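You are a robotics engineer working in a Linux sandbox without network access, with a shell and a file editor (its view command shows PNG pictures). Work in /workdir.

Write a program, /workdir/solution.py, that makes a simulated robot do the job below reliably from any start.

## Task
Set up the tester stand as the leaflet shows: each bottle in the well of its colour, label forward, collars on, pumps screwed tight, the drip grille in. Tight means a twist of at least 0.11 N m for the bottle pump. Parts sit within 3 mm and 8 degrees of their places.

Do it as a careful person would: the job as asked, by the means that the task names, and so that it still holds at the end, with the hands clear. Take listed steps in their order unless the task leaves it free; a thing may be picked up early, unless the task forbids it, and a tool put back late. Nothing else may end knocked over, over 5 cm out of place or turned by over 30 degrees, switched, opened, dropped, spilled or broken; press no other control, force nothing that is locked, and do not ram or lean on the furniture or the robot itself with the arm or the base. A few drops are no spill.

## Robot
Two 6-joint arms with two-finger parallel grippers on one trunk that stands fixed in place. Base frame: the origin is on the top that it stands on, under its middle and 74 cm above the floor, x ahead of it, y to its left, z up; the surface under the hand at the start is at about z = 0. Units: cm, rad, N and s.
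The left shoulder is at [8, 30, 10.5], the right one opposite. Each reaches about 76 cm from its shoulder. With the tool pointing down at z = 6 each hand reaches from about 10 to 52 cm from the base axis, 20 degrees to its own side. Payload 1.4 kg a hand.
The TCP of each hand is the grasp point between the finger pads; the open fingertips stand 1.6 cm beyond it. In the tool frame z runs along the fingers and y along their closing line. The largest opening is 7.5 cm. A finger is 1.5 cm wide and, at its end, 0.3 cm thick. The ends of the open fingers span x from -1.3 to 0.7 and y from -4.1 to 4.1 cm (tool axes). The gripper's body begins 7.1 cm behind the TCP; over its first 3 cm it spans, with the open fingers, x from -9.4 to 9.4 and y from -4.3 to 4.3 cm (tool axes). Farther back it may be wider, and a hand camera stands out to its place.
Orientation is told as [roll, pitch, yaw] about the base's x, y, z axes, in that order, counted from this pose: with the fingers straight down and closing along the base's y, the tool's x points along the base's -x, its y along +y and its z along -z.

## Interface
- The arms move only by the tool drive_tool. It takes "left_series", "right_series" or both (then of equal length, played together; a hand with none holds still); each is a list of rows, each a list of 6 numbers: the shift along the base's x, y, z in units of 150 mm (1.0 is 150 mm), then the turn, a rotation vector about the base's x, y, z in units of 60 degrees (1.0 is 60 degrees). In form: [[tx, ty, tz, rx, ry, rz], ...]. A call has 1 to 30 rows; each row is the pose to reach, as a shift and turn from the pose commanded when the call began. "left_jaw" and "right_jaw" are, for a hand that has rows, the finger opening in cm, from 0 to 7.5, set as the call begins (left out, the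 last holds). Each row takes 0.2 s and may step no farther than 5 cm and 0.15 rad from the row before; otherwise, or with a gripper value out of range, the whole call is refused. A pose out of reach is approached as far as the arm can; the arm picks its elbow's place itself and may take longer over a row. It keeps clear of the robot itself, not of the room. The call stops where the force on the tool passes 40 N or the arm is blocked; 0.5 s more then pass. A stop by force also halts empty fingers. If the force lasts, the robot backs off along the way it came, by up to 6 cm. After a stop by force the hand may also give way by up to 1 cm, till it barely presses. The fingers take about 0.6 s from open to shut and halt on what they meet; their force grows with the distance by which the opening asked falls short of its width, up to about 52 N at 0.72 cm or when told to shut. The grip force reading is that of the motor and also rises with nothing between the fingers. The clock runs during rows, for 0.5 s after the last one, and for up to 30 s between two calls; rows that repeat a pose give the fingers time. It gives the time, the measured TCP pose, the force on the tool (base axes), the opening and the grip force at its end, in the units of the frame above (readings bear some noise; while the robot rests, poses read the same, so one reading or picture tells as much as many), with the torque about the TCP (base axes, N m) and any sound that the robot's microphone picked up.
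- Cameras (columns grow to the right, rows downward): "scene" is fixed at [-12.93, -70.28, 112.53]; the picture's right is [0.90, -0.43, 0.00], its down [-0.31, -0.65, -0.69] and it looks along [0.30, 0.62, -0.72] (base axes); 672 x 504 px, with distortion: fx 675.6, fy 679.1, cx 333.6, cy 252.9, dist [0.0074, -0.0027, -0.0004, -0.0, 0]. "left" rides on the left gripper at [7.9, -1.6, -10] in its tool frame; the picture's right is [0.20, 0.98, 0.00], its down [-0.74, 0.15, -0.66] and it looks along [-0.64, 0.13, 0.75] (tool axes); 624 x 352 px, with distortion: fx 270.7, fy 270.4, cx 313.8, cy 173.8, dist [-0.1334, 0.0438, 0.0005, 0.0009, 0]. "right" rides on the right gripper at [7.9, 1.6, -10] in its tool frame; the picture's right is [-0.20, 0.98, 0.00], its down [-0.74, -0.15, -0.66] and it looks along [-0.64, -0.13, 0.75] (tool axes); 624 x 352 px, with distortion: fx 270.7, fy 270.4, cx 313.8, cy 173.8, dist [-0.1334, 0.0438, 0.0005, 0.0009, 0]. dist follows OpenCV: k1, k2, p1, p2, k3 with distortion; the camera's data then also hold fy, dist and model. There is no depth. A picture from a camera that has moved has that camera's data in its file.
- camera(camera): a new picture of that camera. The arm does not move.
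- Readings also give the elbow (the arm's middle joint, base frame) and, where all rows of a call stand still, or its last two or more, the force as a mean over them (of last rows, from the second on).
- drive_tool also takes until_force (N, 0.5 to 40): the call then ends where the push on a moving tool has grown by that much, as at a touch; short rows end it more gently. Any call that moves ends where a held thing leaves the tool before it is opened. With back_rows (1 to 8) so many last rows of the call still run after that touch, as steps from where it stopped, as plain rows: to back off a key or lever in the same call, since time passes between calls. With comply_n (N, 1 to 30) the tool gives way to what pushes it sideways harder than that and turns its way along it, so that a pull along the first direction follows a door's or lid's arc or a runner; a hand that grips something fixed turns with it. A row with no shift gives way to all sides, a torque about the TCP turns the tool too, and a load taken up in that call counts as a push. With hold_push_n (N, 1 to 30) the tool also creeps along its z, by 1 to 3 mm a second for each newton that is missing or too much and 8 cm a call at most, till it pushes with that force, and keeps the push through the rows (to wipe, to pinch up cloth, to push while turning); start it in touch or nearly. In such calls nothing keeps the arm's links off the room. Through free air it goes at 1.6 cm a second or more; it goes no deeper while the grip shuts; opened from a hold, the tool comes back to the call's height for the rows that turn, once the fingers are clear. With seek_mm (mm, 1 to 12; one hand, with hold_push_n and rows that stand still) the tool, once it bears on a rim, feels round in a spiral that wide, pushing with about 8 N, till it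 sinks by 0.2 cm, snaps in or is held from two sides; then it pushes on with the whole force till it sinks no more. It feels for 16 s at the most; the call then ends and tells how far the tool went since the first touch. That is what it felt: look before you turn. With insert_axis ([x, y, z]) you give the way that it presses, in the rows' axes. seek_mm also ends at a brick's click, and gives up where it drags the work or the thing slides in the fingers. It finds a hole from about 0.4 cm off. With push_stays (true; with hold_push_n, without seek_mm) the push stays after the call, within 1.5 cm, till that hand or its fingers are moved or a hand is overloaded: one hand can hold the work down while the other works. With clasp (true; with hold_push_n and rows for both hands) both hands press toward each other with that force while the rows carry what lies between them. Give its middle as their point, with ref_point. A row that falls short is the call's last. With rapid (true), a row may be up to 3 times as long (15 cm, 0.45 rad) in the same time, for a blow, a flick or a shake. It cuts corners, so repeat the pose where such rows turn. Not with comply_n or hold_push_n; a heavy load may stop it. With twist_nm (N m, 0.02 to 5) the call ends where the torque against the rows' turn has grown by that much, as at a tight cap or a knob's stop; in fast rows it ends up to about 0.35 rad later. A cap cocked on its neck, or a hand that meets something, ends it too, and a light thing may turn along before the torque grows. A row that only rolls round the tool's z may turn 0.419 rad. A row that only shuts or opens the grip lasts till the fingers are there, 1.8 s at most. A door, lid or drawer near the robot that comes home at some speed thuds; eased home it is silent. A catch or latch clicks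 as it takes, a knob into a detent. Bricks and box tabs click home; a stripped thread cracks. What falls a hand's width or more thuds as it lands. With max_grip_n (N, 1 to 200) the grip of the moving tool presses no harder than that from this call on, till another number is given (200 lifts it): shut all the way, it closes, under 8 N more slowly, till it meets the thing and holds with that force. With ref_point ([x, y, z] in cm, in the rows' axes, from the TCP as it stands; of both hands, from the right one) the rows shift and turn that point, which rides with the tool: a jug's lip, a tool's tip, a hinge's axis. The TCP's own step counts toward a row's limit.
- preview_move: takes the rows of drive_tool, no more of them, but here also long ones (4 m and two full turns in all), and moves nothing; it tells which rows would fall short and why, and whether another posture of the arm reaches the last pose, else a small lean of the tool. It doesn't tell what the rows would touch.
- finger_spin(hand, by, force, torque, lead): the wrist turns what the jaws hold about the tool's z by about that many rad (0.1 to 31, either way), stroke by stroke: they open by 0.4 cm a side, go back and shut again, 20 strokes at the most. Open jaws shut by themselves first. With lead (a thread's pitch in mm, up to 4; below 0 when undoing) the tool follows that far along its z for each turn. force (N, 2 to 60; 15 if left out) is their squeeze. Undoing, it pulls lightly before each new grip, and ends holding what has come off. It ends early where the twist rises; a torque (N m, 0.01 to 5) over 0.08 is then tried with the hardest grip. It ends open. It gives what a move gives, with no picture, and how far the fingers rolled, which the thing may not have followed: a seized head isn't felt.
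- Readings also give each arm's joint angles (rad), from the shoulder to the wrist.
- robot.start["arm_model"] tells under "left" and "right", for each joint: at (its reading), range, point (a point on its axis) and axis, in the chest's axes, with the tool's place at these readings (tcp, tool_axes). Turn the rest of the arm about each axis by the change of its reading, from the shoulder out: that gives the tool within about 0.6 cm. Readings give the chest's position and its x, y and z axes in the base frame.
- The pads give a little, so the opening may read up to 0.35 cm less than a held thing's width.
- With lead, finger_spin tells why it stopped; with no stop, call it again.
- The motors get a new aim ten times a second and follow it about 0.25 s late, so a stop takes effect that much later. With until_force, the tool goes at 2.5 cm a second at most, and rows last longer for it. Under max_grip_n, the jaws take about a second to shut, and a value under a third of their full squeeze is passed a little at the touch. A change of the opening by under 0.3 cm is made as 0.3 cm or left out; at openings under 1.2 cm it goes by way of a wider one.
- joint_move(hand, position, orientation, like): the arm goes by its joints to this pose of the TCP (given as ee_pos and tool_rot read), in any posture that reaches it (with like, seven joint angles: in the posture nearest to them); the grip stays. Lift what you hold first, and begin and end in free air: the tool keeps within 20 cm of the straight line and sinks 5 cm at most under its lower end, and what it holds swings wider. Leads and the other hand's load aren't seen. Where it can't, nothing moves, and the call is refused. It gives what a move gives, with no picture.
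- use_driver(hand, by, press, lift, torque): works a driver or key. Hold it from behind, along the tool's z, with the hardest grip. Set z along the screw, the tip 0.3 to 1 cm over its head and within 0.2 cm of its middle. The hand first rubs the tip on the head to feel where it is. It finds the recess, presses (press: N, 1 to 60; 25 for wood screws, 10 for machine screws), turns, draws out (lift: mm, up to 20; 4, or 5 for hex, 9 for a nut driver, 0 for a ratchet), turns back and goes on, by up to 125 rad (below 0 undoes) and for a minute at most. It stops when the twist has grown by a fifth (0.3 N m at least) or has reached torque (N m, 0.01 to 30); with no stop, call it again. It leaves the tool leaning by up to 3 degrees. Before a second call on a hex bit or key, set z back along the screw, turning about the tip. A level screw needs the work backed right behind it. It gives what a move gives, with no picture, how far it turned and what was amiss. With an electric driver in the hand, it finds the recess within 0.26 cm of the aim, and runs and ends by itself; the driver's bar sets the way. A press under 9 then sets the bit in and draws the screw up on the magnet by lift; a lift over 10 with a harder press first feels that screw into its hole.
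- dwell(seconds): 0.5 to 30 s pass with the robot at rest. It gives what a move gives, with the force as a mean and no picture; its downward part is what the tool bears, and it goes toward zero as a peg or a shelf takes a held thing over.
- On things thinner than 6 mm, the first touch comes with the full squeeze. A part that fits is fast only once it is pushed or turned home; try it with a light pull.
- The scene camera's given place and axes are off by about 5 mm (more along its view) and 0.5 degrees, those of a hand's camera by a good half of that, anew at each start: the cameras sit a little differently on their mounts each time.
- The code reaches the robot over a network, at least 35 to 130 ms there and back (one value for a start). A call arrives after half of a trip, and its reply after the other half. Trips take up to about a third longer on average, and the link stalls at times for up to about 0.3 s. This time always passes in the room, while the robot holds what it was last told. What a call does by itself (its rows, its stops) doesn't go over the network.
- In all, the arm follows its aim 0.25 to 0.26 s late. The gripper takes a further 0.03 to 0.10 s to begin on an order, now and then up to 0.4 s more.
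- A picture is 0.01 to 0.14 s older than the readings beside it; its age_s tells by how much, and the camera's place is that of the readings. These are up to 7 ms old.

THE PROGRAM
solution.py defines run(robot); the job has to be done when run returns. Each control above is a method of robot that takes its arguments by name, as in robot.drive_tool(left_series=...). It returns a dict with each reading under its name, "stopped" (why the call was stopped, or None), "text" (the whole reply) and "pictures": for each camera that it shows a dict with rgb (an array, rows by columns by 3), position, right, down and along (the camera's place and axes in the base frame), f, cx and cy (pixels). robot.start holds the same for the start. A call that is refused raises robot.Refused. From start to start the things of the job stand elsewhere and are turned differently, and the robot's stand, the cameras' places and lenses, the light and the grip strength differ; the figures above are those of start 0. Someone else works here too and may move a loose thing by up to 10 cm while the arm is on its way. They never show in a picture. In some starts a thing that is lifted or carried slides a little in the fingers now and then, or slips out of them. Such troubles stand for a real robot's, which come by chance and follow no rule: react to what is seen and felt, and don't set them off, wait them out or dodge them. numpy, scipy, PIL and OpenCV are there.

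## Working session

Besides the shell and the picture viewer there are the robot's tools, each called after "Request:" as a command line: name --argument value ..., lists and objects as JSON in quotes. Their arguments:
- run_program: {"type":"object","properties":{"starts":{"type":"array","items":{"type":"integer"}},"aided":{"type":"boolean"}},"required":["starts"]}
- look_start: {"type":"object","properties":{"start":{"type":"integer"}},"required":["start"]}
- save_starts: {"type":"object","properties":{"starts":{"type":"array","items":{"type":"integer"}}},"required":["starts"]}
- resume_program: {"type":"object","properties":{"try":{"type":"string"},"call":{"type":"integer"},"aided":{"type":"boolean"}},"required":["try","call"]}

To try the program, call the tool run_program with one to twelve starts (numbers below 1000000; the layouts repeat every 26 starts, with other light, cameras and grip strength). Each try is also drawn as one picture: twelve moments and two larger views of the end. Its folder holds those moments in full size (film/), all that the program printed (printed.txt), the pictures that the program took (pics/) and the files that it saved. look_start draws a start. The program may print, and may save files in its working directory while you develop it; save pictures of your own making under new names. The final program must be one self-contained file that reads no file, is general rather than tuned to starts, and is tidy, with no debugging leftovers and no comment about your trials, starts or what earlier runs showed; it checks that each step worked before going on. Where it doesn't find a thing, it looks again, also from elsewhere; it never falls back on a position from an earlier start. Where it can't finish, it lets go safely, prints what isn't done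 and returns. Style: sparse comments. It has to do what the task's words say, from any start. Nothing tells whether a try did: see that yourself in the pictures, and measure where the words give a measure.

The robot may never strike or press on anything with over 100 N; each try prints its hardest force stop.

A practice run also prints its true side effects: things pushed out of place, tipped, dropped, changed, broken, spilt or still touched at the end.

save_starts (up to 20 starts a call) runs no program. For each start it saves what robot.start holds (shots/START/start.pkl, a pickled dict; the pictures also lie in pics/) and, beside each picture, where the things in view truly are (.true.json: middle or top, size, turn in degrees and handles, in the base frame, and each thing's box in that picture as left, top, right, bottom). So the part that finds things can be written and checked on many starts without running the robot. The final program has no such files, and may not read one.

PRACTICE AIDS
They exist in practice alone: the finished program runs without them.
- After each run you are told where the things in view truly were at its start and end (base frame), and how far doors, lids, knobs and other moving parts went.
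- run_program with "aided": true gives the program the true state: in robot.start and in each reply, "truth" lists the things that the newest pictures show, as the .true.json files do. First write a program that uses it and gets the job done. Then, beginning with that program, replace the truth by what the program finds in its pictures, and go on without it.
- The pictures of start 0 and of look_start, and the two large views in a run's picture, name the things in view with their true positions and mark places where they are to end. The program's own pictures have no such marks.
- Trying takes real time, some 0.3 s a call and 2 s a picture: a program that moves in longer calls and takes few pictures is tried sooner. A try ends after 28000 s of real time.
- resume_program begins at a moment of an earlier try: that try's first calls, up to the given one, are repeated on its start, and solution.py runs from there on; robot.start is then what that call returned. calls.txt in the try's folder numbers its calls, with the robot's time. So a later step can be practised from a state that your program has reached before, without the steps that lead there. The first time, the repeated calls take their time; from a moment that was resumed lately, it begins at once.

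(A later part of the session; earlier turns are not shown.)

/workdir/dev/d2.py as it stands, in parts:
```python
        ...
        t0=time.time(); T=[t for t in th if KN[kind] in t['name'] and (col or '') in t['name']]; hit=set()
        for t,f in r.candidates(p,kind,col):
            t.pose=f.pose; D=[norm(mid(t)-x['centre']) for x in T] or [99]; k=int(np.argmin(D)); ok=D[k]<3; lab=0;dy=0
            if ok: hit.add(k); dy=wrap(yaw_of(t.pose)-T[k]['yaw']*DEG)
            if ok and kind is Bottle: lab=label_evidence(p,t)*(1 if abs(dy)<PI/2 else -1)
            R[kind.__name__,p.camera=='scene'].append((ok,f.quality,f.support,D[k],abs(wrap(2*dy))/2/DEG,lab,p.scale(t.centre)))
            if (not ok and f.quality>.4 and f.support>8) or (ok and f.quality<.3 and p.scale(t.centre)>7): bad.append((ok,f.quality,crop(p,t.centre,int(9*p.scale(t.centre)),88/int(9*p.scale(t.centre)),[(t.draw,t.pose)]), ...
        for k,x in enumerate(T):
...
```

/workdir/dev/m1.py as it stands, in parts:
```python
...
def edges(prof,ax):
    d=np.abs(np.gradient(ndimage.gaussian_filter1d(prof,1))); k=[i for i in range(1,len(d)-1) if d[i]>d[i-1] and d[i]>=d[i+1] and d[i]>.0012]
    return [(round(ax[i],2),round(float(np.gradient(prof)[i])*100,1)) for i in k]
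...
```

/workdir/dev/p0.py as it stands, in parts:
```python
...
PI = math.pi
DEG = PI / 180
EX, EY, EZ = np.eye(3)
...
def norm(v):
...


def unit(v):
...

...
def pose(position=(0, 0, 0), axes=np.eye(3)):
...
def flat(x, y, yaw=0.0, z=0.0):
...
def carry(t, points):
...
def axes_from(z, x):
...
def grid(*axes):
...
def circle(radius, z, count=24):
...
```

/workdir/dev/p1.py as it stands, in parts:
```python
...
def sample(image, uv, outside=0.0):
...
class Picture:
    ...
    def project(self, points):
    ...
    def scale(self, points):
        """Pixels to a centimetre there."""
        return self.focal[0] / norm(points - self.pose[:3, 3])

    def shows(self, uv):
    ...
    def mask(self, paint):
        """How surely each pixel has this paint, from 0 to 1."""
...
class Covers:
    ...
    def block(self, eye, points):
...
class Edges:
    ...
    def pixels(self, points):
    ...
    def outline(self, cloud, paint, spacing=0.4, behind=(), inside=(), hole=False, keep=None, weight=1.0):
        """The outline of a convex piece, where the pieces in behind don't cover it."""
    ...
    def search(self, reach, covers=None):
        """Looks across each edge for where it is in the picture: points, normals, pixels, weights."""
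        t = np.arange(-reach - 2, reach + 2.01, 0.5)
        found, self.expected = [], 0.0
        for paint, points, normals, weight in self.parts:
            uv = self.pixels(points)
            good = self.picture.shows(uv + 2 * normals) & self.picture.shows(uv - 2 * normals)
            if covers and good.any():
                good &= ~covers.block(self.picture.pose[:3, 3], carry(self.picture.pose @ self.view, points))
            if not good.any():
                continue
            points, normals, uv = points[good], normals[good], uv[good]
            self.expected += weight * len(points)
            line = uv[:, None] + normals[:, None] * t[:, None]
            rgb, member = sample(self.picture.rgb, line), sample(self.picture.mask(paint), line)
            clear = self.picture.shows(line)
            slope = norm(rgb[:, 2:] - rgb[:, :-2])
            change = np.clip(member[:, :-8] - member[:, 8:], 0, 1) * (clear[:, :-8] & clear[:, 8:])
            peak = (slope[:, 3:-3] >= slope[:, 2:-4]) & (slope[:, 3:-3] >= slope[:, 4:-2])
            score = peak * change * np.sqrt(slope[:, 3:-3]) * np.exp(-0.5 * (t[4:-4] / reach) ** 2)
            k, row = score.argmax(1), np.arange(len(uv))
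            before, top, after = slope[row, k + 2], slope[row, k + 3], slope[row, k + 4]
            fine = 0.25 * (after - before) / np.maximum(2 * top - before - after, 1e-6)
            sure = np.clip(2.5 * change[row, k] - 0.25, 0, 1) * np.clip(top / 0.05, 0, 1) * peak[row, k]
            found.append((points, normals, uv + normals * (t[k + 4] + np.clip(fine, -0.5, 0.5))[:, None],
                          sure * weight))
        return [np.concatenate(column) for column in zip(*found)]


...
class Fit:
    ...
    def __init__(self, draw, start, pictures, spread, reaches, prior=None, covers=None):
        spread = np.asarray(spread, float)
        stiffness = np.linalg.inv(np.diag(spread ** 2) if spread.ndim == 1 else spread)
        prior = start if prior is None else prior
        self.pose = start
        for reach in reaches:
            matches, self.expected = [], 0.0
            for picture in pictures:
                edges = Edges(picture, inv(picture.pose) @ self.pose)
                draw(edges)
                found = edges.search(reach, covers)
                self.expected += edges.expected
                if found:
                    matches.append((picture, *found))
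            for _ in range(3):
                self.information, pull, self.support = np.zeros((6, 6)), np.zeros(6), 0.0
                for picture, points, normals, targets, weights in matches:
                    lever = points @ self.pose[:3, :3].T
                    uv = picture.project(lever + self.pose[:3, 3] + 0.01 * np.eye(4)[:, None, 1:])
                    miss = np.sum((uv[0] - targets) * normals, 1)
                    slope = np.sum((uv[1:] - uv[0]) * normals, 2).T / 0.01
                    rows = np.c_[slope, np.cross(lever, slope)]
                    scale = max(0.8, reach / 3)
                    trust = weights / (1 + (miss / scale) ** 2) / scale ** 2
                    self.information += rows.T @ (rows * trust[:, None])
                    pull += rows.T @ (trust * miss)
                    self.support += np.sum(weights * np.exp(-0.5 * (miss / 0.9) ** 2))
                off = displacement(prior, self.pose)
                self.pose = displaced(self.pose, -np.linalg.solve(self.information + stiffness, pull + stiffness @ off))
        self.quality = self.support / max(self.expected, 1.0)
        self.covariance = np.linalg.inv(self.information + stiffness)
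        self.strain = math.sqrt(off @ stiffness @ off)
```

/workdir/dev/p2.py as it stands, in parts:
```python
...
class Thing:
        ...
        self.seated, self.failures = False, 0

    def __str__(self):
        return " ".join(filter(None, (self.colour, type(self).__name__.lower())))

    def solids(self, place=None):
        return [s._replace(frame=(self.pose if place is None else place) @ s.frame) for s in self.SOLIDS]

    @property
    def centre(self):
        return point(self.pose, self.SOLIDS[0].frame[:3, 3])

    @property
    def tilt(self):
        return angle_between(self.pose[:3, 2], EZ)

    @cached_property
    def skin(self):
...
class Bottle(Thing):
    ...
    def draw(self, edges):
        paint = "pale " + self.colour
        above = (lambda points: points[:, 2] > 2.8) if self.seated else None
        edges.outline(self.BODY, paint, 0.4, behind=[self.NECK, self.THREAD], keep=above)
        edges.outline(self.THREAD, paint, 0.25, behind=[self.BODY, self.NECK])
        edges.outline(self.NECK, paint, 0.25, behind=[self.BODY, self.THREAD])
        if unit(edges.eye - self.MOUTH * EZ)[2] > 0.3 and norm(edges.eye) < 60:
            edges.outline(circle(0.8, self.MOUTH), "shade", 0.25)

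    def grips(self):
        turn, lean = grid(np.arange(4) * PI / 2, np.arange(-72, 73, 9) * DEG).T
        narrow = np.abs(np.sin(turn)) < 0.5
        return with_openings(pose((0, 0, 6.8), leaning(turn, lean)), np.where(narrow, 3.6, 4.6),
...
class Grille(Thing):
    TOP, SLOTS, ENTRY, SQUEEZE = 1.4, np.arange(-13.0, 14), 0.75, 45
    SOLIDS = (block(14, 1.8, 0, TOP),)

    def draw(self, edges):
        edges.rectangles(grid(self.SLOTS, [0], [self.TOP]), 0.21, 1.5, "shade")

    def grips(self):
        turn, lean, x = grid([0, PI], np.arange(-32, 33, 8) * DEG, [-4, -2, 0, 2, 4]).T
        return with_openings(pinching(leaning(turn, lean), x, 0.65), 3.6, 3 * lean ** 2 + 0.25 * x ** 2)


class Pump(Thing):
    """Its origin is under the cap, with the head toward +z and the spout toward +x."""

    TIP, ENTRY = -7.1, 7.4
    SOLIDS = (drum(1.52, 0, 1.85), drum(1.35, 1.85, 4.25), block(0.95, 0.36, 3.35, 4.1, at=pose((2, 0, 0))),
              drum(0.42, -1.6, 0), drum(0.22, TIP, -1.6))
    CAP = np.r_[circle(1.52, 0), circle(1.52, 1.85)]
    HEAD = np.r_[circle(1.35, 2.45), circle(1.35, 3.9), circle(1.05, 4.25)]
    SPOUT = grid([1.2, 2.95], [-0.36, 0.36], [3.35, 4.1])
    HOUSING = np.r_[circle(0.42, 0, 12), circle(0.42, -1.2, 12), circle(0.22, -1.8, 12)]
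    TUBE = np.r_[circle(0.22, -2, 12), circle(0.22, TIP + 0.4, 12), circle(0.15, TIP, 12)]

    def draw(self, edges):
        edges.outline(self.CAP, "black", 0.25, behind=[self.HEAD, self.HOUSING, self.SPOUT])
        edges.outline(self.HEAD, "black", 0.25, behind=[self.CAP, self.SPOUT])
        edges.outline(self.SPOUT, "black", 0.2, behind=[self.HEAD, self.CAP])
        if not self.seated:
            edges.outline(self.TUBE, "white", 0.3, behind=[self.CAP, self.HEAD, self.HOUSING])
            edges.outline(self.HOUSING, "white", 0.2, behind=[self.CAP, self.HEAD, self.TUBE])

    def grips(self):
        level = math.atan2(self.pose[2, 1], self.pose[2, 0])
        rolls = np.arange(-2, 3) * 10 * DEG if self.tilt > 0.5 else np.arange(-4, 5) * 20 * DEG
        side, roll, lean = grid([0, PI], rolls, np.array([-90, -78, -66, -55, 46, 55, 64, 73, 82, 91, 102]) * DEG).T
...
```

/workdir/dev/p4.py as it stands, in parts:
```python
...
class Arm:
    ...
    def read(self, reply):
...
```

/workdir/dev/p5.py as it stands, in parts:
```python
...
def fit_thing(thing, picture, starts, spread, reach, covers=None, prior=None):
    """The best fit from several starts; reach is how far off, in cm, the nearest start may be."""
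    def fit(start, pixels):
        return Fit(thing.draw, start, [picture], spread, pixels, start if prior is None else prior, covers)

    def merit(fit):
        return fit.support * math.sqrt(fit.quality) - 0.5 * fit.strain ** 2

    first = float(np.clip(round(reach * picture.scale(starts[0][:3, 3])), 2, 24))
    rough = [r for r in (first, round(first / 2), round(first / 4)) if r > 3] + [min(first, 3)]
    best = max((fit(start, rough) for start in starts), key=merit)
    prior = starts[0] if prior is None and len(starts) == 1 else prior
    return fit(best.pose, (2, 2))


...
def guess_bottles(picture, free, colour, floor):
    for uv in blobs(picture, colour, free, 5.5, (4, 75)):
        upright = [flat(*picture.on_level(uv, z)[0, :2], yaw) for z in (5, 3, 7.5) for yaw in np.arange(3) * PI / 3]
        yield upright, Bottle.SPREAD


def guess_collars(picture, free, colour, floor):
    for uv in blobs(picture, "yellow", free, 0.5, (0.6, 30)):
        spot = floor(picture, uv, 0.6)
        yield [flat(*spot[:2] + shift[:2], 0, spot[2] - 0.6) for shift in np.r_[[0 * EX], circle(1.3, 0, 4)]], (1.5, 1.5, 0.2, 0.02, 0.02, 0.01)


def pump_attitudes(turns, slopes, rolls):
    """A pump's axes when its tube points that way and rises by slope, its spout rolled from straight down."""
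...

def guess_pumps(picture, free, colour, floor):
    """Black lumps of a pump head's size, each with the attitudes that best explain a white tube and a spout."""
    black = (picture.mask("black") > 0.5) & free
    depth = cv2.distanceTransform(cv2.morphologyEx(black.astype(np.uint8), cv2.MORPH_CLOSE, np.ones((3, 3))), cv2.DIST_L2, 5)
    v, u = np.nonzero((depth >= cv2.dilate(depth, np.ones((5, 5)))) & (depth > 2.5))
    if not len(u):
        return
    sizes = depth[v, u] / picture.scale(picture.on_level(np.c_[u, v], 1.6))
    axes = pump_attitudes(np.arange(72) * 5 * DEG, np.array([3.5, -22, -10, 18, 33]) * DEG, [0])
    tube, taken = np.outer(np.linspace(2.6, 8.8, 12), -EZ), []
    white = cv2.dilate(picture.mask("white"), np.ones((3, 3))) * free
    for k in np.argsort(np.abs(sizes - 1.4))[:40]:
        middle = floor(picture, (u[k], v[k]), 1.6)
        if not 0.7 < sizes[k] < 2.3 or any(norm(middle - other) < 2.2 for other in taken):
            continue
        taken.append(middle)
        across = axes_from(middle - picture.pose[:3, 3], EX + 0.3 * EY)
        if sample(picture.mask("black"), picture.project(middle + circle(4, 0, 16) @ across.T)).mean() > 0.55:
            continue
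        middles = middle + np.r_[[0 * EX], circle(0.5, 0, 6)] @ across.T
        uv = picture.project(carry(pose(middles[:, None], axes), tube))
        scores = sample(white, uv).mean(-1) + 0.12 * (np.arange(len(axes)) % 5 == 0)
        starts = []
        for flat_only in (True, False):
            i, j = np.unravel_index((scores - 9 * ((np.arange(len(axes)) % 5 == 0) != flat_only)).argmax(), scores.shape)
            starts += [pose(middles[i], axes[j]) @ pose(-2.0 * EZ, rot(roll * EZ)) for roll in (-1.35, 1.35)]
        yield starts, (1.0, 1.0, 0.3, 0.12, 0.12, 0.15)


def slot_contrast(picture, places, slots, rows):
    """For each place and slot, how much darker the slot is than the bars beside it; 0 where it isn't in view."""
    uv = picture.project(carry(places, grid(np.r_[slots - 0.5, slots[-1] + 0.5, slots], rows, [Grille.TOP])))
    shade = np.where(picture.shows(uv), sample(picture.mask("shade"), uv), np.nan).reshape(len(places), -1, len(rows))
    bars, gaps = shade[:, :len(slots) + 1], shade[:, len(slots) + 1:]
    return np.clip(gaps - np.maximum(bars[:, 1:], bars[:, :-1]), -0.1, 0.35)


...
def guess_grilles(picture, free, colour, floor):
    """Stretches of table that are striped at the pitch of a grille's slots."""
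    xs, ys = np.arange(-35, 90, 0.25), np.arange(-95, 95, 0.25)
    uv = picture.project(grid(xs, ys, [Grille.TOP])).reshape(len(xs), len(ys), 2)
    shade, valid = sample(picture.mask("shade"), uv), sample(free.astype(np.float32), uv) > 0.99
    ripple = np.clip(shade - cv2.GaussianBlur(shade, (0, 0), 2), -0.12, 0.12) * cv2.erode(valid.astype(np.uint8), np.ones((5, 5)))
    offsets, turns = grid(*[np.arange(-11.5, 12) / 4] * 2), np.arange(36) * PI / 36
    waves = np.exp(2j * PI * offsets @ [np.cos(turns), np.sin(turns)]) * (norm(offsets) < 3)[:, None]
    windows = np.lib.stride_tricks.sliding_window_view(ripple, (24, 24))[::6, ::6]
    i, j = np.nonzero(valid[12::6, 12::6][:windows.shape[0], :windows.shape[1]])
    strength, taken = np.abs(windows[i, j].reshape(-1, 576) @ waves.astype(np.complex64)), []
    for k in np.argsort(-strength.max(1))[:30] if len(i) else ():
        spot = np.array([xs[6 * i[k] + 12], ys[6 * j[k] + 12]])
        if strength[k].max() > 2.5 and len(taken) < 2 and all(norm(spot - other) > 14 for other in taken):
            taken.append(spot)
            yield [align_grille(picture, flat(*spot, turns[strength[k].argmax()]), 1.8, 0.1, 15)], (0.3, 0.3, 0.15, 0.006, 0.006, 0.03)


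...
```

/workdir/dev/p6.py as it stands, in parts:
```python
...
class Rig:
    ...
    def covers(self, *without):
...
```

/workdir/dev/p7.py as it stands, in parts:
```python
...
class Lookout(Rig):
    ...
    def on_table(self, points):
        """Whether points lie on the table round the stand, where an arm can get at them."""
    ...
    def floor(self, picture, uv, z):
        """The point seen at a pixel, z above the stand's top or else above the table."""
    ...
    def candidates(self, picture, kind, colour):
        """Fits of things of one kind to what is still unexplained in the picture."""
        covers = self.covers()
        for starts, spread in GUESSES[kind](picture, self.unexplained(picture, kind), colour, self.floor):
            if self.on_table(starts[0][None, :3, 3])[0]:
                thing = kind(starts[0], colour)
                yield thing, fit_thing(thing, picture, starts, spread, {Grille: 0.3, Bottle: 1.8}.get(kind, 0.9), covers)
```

View /tmp/a.png

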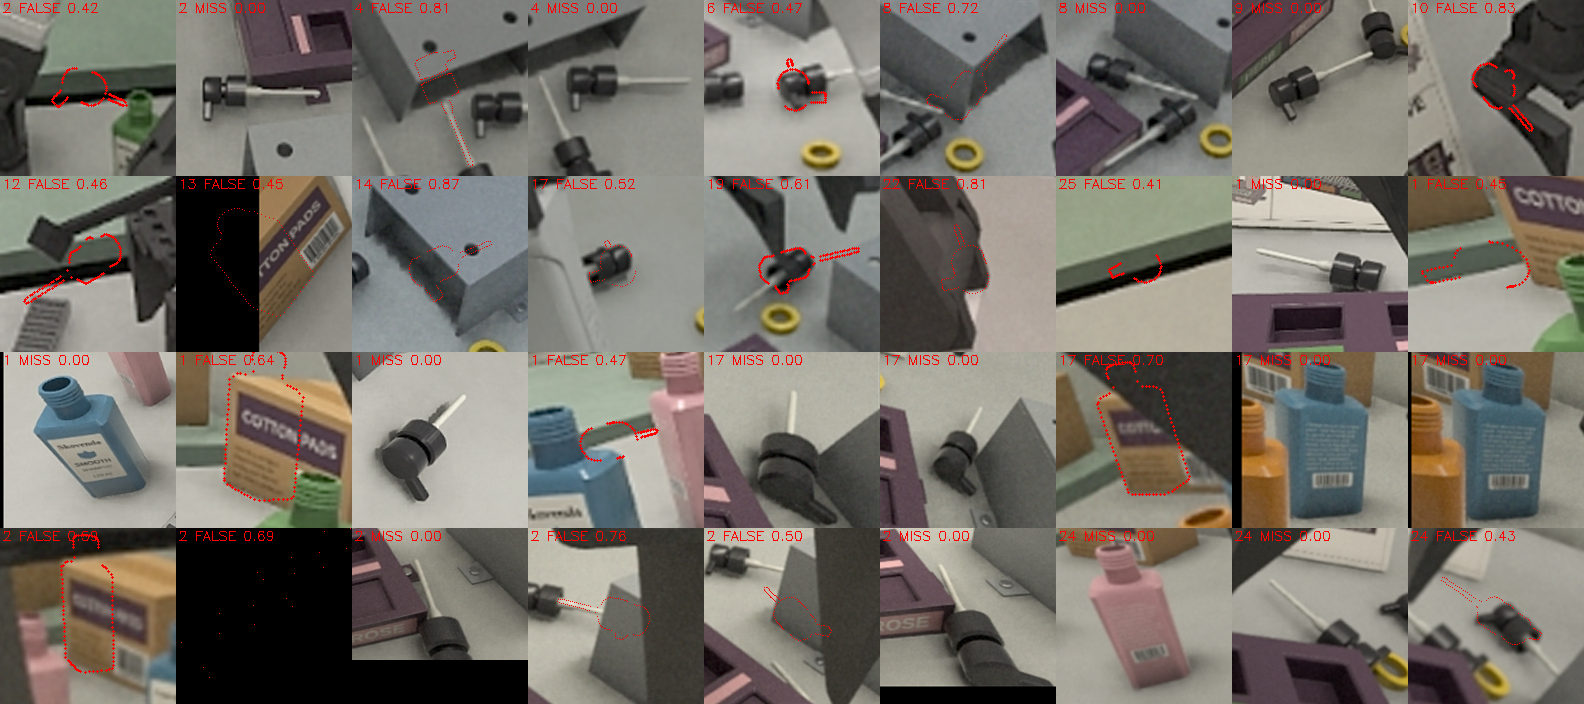

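```bash
cd /workdir/dev; python - <<'E'
s=open('p1.py').read()
s=s.replace('''        return self.focal[0] / norm(points - self.pose[:3, 3])
''','''        way = points - self.pose[:3, 3]
        return self.focal[0] / norm(way) / np.maximum(unit(way) @ self.pose[:3, 2], 0.6) ** 0.8
''')
s=s.replace('''        found, self.expected = [], 0.0
        for paint, points, normals, weight in self.parts:
''','''        found, self.expected, self.total = [], 0.0, 0.0
        for paint, points, normals, weight in self.parts:
            self.total += weight * len(points)
''')
s=s.replace("matches, self.expected = [], 0.0","matches, self.expected, total = [], 0.0, 0.0").replace('''                self.expected += edges.expected
''','''                self.expected, total = self.expected + edges.expected, total + edges.total
''').replace('''        self.quality = self.support / max(self.expected, 1.0)
''','''        self.quality, self.share = self.support / max(self.expected, 1.0), self.expected / max(total, 1.0)
''')
open('p1.py','w').write(s)
s=open('p2.py').read()
s=s.replace('''    @property
    def centre(self):''','''    def variants(self, place):
        """Other poses that look much the same."""
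        return []

    @property
    def centre(self):''')
s=s.replace('''            edges.outline(circle(0.8, self.MOUTH), "shade", 0.25)
''','''            edges.outline(circle(0.8, self.MOUTH), "shade", 0.25)

    def variants(self, place):
        return [place @ flat(0, 0, yaw) for yaw in (-0.7, 0.7, PI / 2)]
''').replace('''behind=[self.CAP, self.HEAD, self.TUBE])
''','''behind=[self.CAP, self.HEAD, self.TUBE])

    def variants(self, place):
        return [place @ flat(0, 0, roll) for roll in np.arange(1, 7) * 2 * PI / 7]
''').replace('''paint, 0.25, behind=[self.BODY, self.NECK])''','''paint, 0.2, behind=[self.BODY, self.NECK])''').replace('''paint, 0.25, behind=[self.BODY, self.THREAD])''','''paint, 0.2, behind=[self.BODY, self.THREAD])''')
open('p2.py','w').write(s)
s=open('p5.py').read()
s=s.replace('''    prior = starts[0] if prior is None and len(starts) == 1 else prior
    return fit(best.pose, (2, 2))
''','''    if prior is None and best.quality > 0.25:
        best = max([best] + [fit(other, rough[-3:]) for other in thing.variants(best.pose)], key=merit)
    return fit(best.pose, (2, 2))
''').replace("5.5, (4, 75))","5.5, (4, 90))")
a=s.index('def guess_pumps'); b=s.index('def slot_contrast')
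s=s[:a]+'''def from_above(picture, step, z):
    """A grid over the table, and its pixels."""
    xs, ys = np.arange(-35, 90, step), np.arange(-95, 95, step)
    return xs, ys, picture.project(grid(xs, ys, [z])).reshape(len(xs), len(ys), 2)


def guess_pumps(picture, free, colour, floor):
    """Black lumps of a pump head's size, each with the attitudes that best explain a white tube."""
    xs, ys, uv = from_above(picture, 0.4, 1.6)
    black = sample(cv2.morphologyEx(picture.mask("black"), cv2.MORPH_CLOSE, np.ones((3, 3))) * free, uv)
    lumps = cv2.GaussianBlur(black, (0, 0), 2.4) - 0.9 * cv2.GaussianBlur(black, (0, 0), 7)
    i, j = np.nonzero((lumps >= cv2.dilate(lumps, np.ones((7, 7)))) & (lumps > 0.2))
    slopes = np.array([3.5, -22, -10, 18, 33]) * DEG
    axes = pump_attitudes(np.arange(72) * 5 * DEG, slopes, [0])
    level, tube = np.arange(len(axes)) % len(slopes) == 0, np.outer(np.linspace(2.6, 8.8, 12), -EZ)
    white = cv2.dilate(picture.mask("white"), np.ones((3, 3))) * free
    for k in np.argsort(-lumps[i, j])[:14]:
        middle = floor(picture, uv[i[k], j[k]], 1.6)
        middles = middle + np.r_[[0 * EX], circle(0.5, 0, 6), circle(1, 0, 8)] @ axes_from(middle - picture.pose[:3, 3], EX + 0.3 * EY).T
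        scores = sample(white, picture.project(carry(pose(middles[:, None], axes), tube))).mean(-1)
        scores -= 0.12 * norm(middles - middle)[:, None]
        if scores.max() > 0.2 or lumps[i[k], j[k]] > 0.4:
            best = [np.unravel_index((scores - 9 * skip).argmax(), scores.shape) for skip in (~level, level)]
            yield [pose(middles[m], axes[n]) @ flat(0, 0, roll, -2.0) for m, n in best for roll in (-1.35, 1.35)], Pump.SPREAD


'''+s[b:]
s=s.replace('''    xs, ys = np.arange(-35, 90, 0.25), np.arange(-95, 95, 0.25)
    uv = picture.project(grid(xs, ys, [Grille.TOP])).reshape(len(xs), len(ys), 2)
''','''    xs, ys, uv = from_above(picture, 0.25, Grille.TOP)
''').replace("(0.3, 0.3, 0.15, 0.006, 0.006, 0.03)","Grille.SPREAD").replace("(1.5, 1.5, 0.2, 0.02, 0.02, 0.01)","Collar.SPREAD")
open('p5.py','w').write(s)
s=open('p2.py').read()
s=s.replace("    TIP, ENTRY = -7.1, 7.4\n","    TIP, ENTRY, SPREAD = -7.1, 7.4, (1.0, 1.0, 0.3, 0.14, 0.14, 0.14)\n").replace("2.4, 20\n","2.4, 20\n    SPREAD = (1.5, 1.5, 0.2, 0.02, 0.02, 0.01)\n").replace("0.75, 45\n","0.75, 45\n    SPREAD = (0.3, 0.3, 0.15, 0.006, 0.006, 0.03)\n")
open('p2.py','w').write(s)
s=open('p7.py').read()
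s=s.replace('''            if self.on_table(starts[0][None, :3, 3])[0]:
                thing = kind(starts[0], colour)
''','''            thing = kind(starts[0], colour)
            marks = carry(thing.pose, thing.skin)
            seen = picture.shows(picture.project(marks)) & ~covers.block(picture.pose[:3, 3], marks)
            if self.on_table(thing.centre[None])[0] and seen.mean() > 0.2:
''')
open('p7.py','w').write(s)
s=open('d2.py').read()
s=s.replace("for t,f in r.candidates(p,kind,col):\n","for t,f in r.candidates(p,kind,col):\n            if f.share<.5: f.quality*=f.share/.5\n").replace("ok and f.quality<.3 and","ok and f.quality<.45 and")
open('d2.py','w').write(s)
E
python d2.py
```

```text
('Bottle', False) hit 56 q [0.36 0.64 0.75] err [0.5 1.1] yaw [ 4. 23.] lab 35 1 | missed 0 | false 17 [0.63 0.59 0.53 0.53 0.5  0.47]
('Bottle', True) hit 85 q [0.39 0.61 0.75] err [1.  2.3] yaw [ 5. 17.] lab 50 2 | missed 0 | false 8 [0.45 0.41 0.4  0.37 0.31 0.28]
('Collar', False) hit 129 q [0.4  0.64 0.83] err [0.4 0.8] yaw [51. 71.] lab 0 0 | missed 0 | false 0 []
('Collar', True) hit 91 q [0.4  0.76 0.88] err [0.9 1.9] yaw [46. 82.] lab 0 0 | missed 0 | false 1 []
('Grille', False) hit 11 q [0.41 0.64 0.76] err [0.5 1. ] yaw [0. 0.] lab 0 0 | missed 1 | false 14 [0.9  0.4  0.1  0.09]
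('Grille', True) hit 33 q [0.06 0.23 0.36] err [1.  1.6] yaw [0. 1.] lab 0 0 | missed 0 | false 9 [0.42 0.16 0.07]
('Pump', False) hit 76 q [0.42 0.63 0.68] err [0.7 1.9] yaw [11. 36.] lab 0 0 | missed 13 | false 214 [0.79 0.75 0.74 0.73 0.69 0.68]
('Pump', True) hit 76 q [0.44 0.69 0.82] err [1.2 2. ] yaw [12. 37.] lab 0 0 | missed 3 | false 128 [0.65 0.61 0.6  0.58 0.58 0.58]
{'Bottle': 0.44, 'Collar': 0.15, 'Pump': 0.88, 'Grille': 0.15} 113
```

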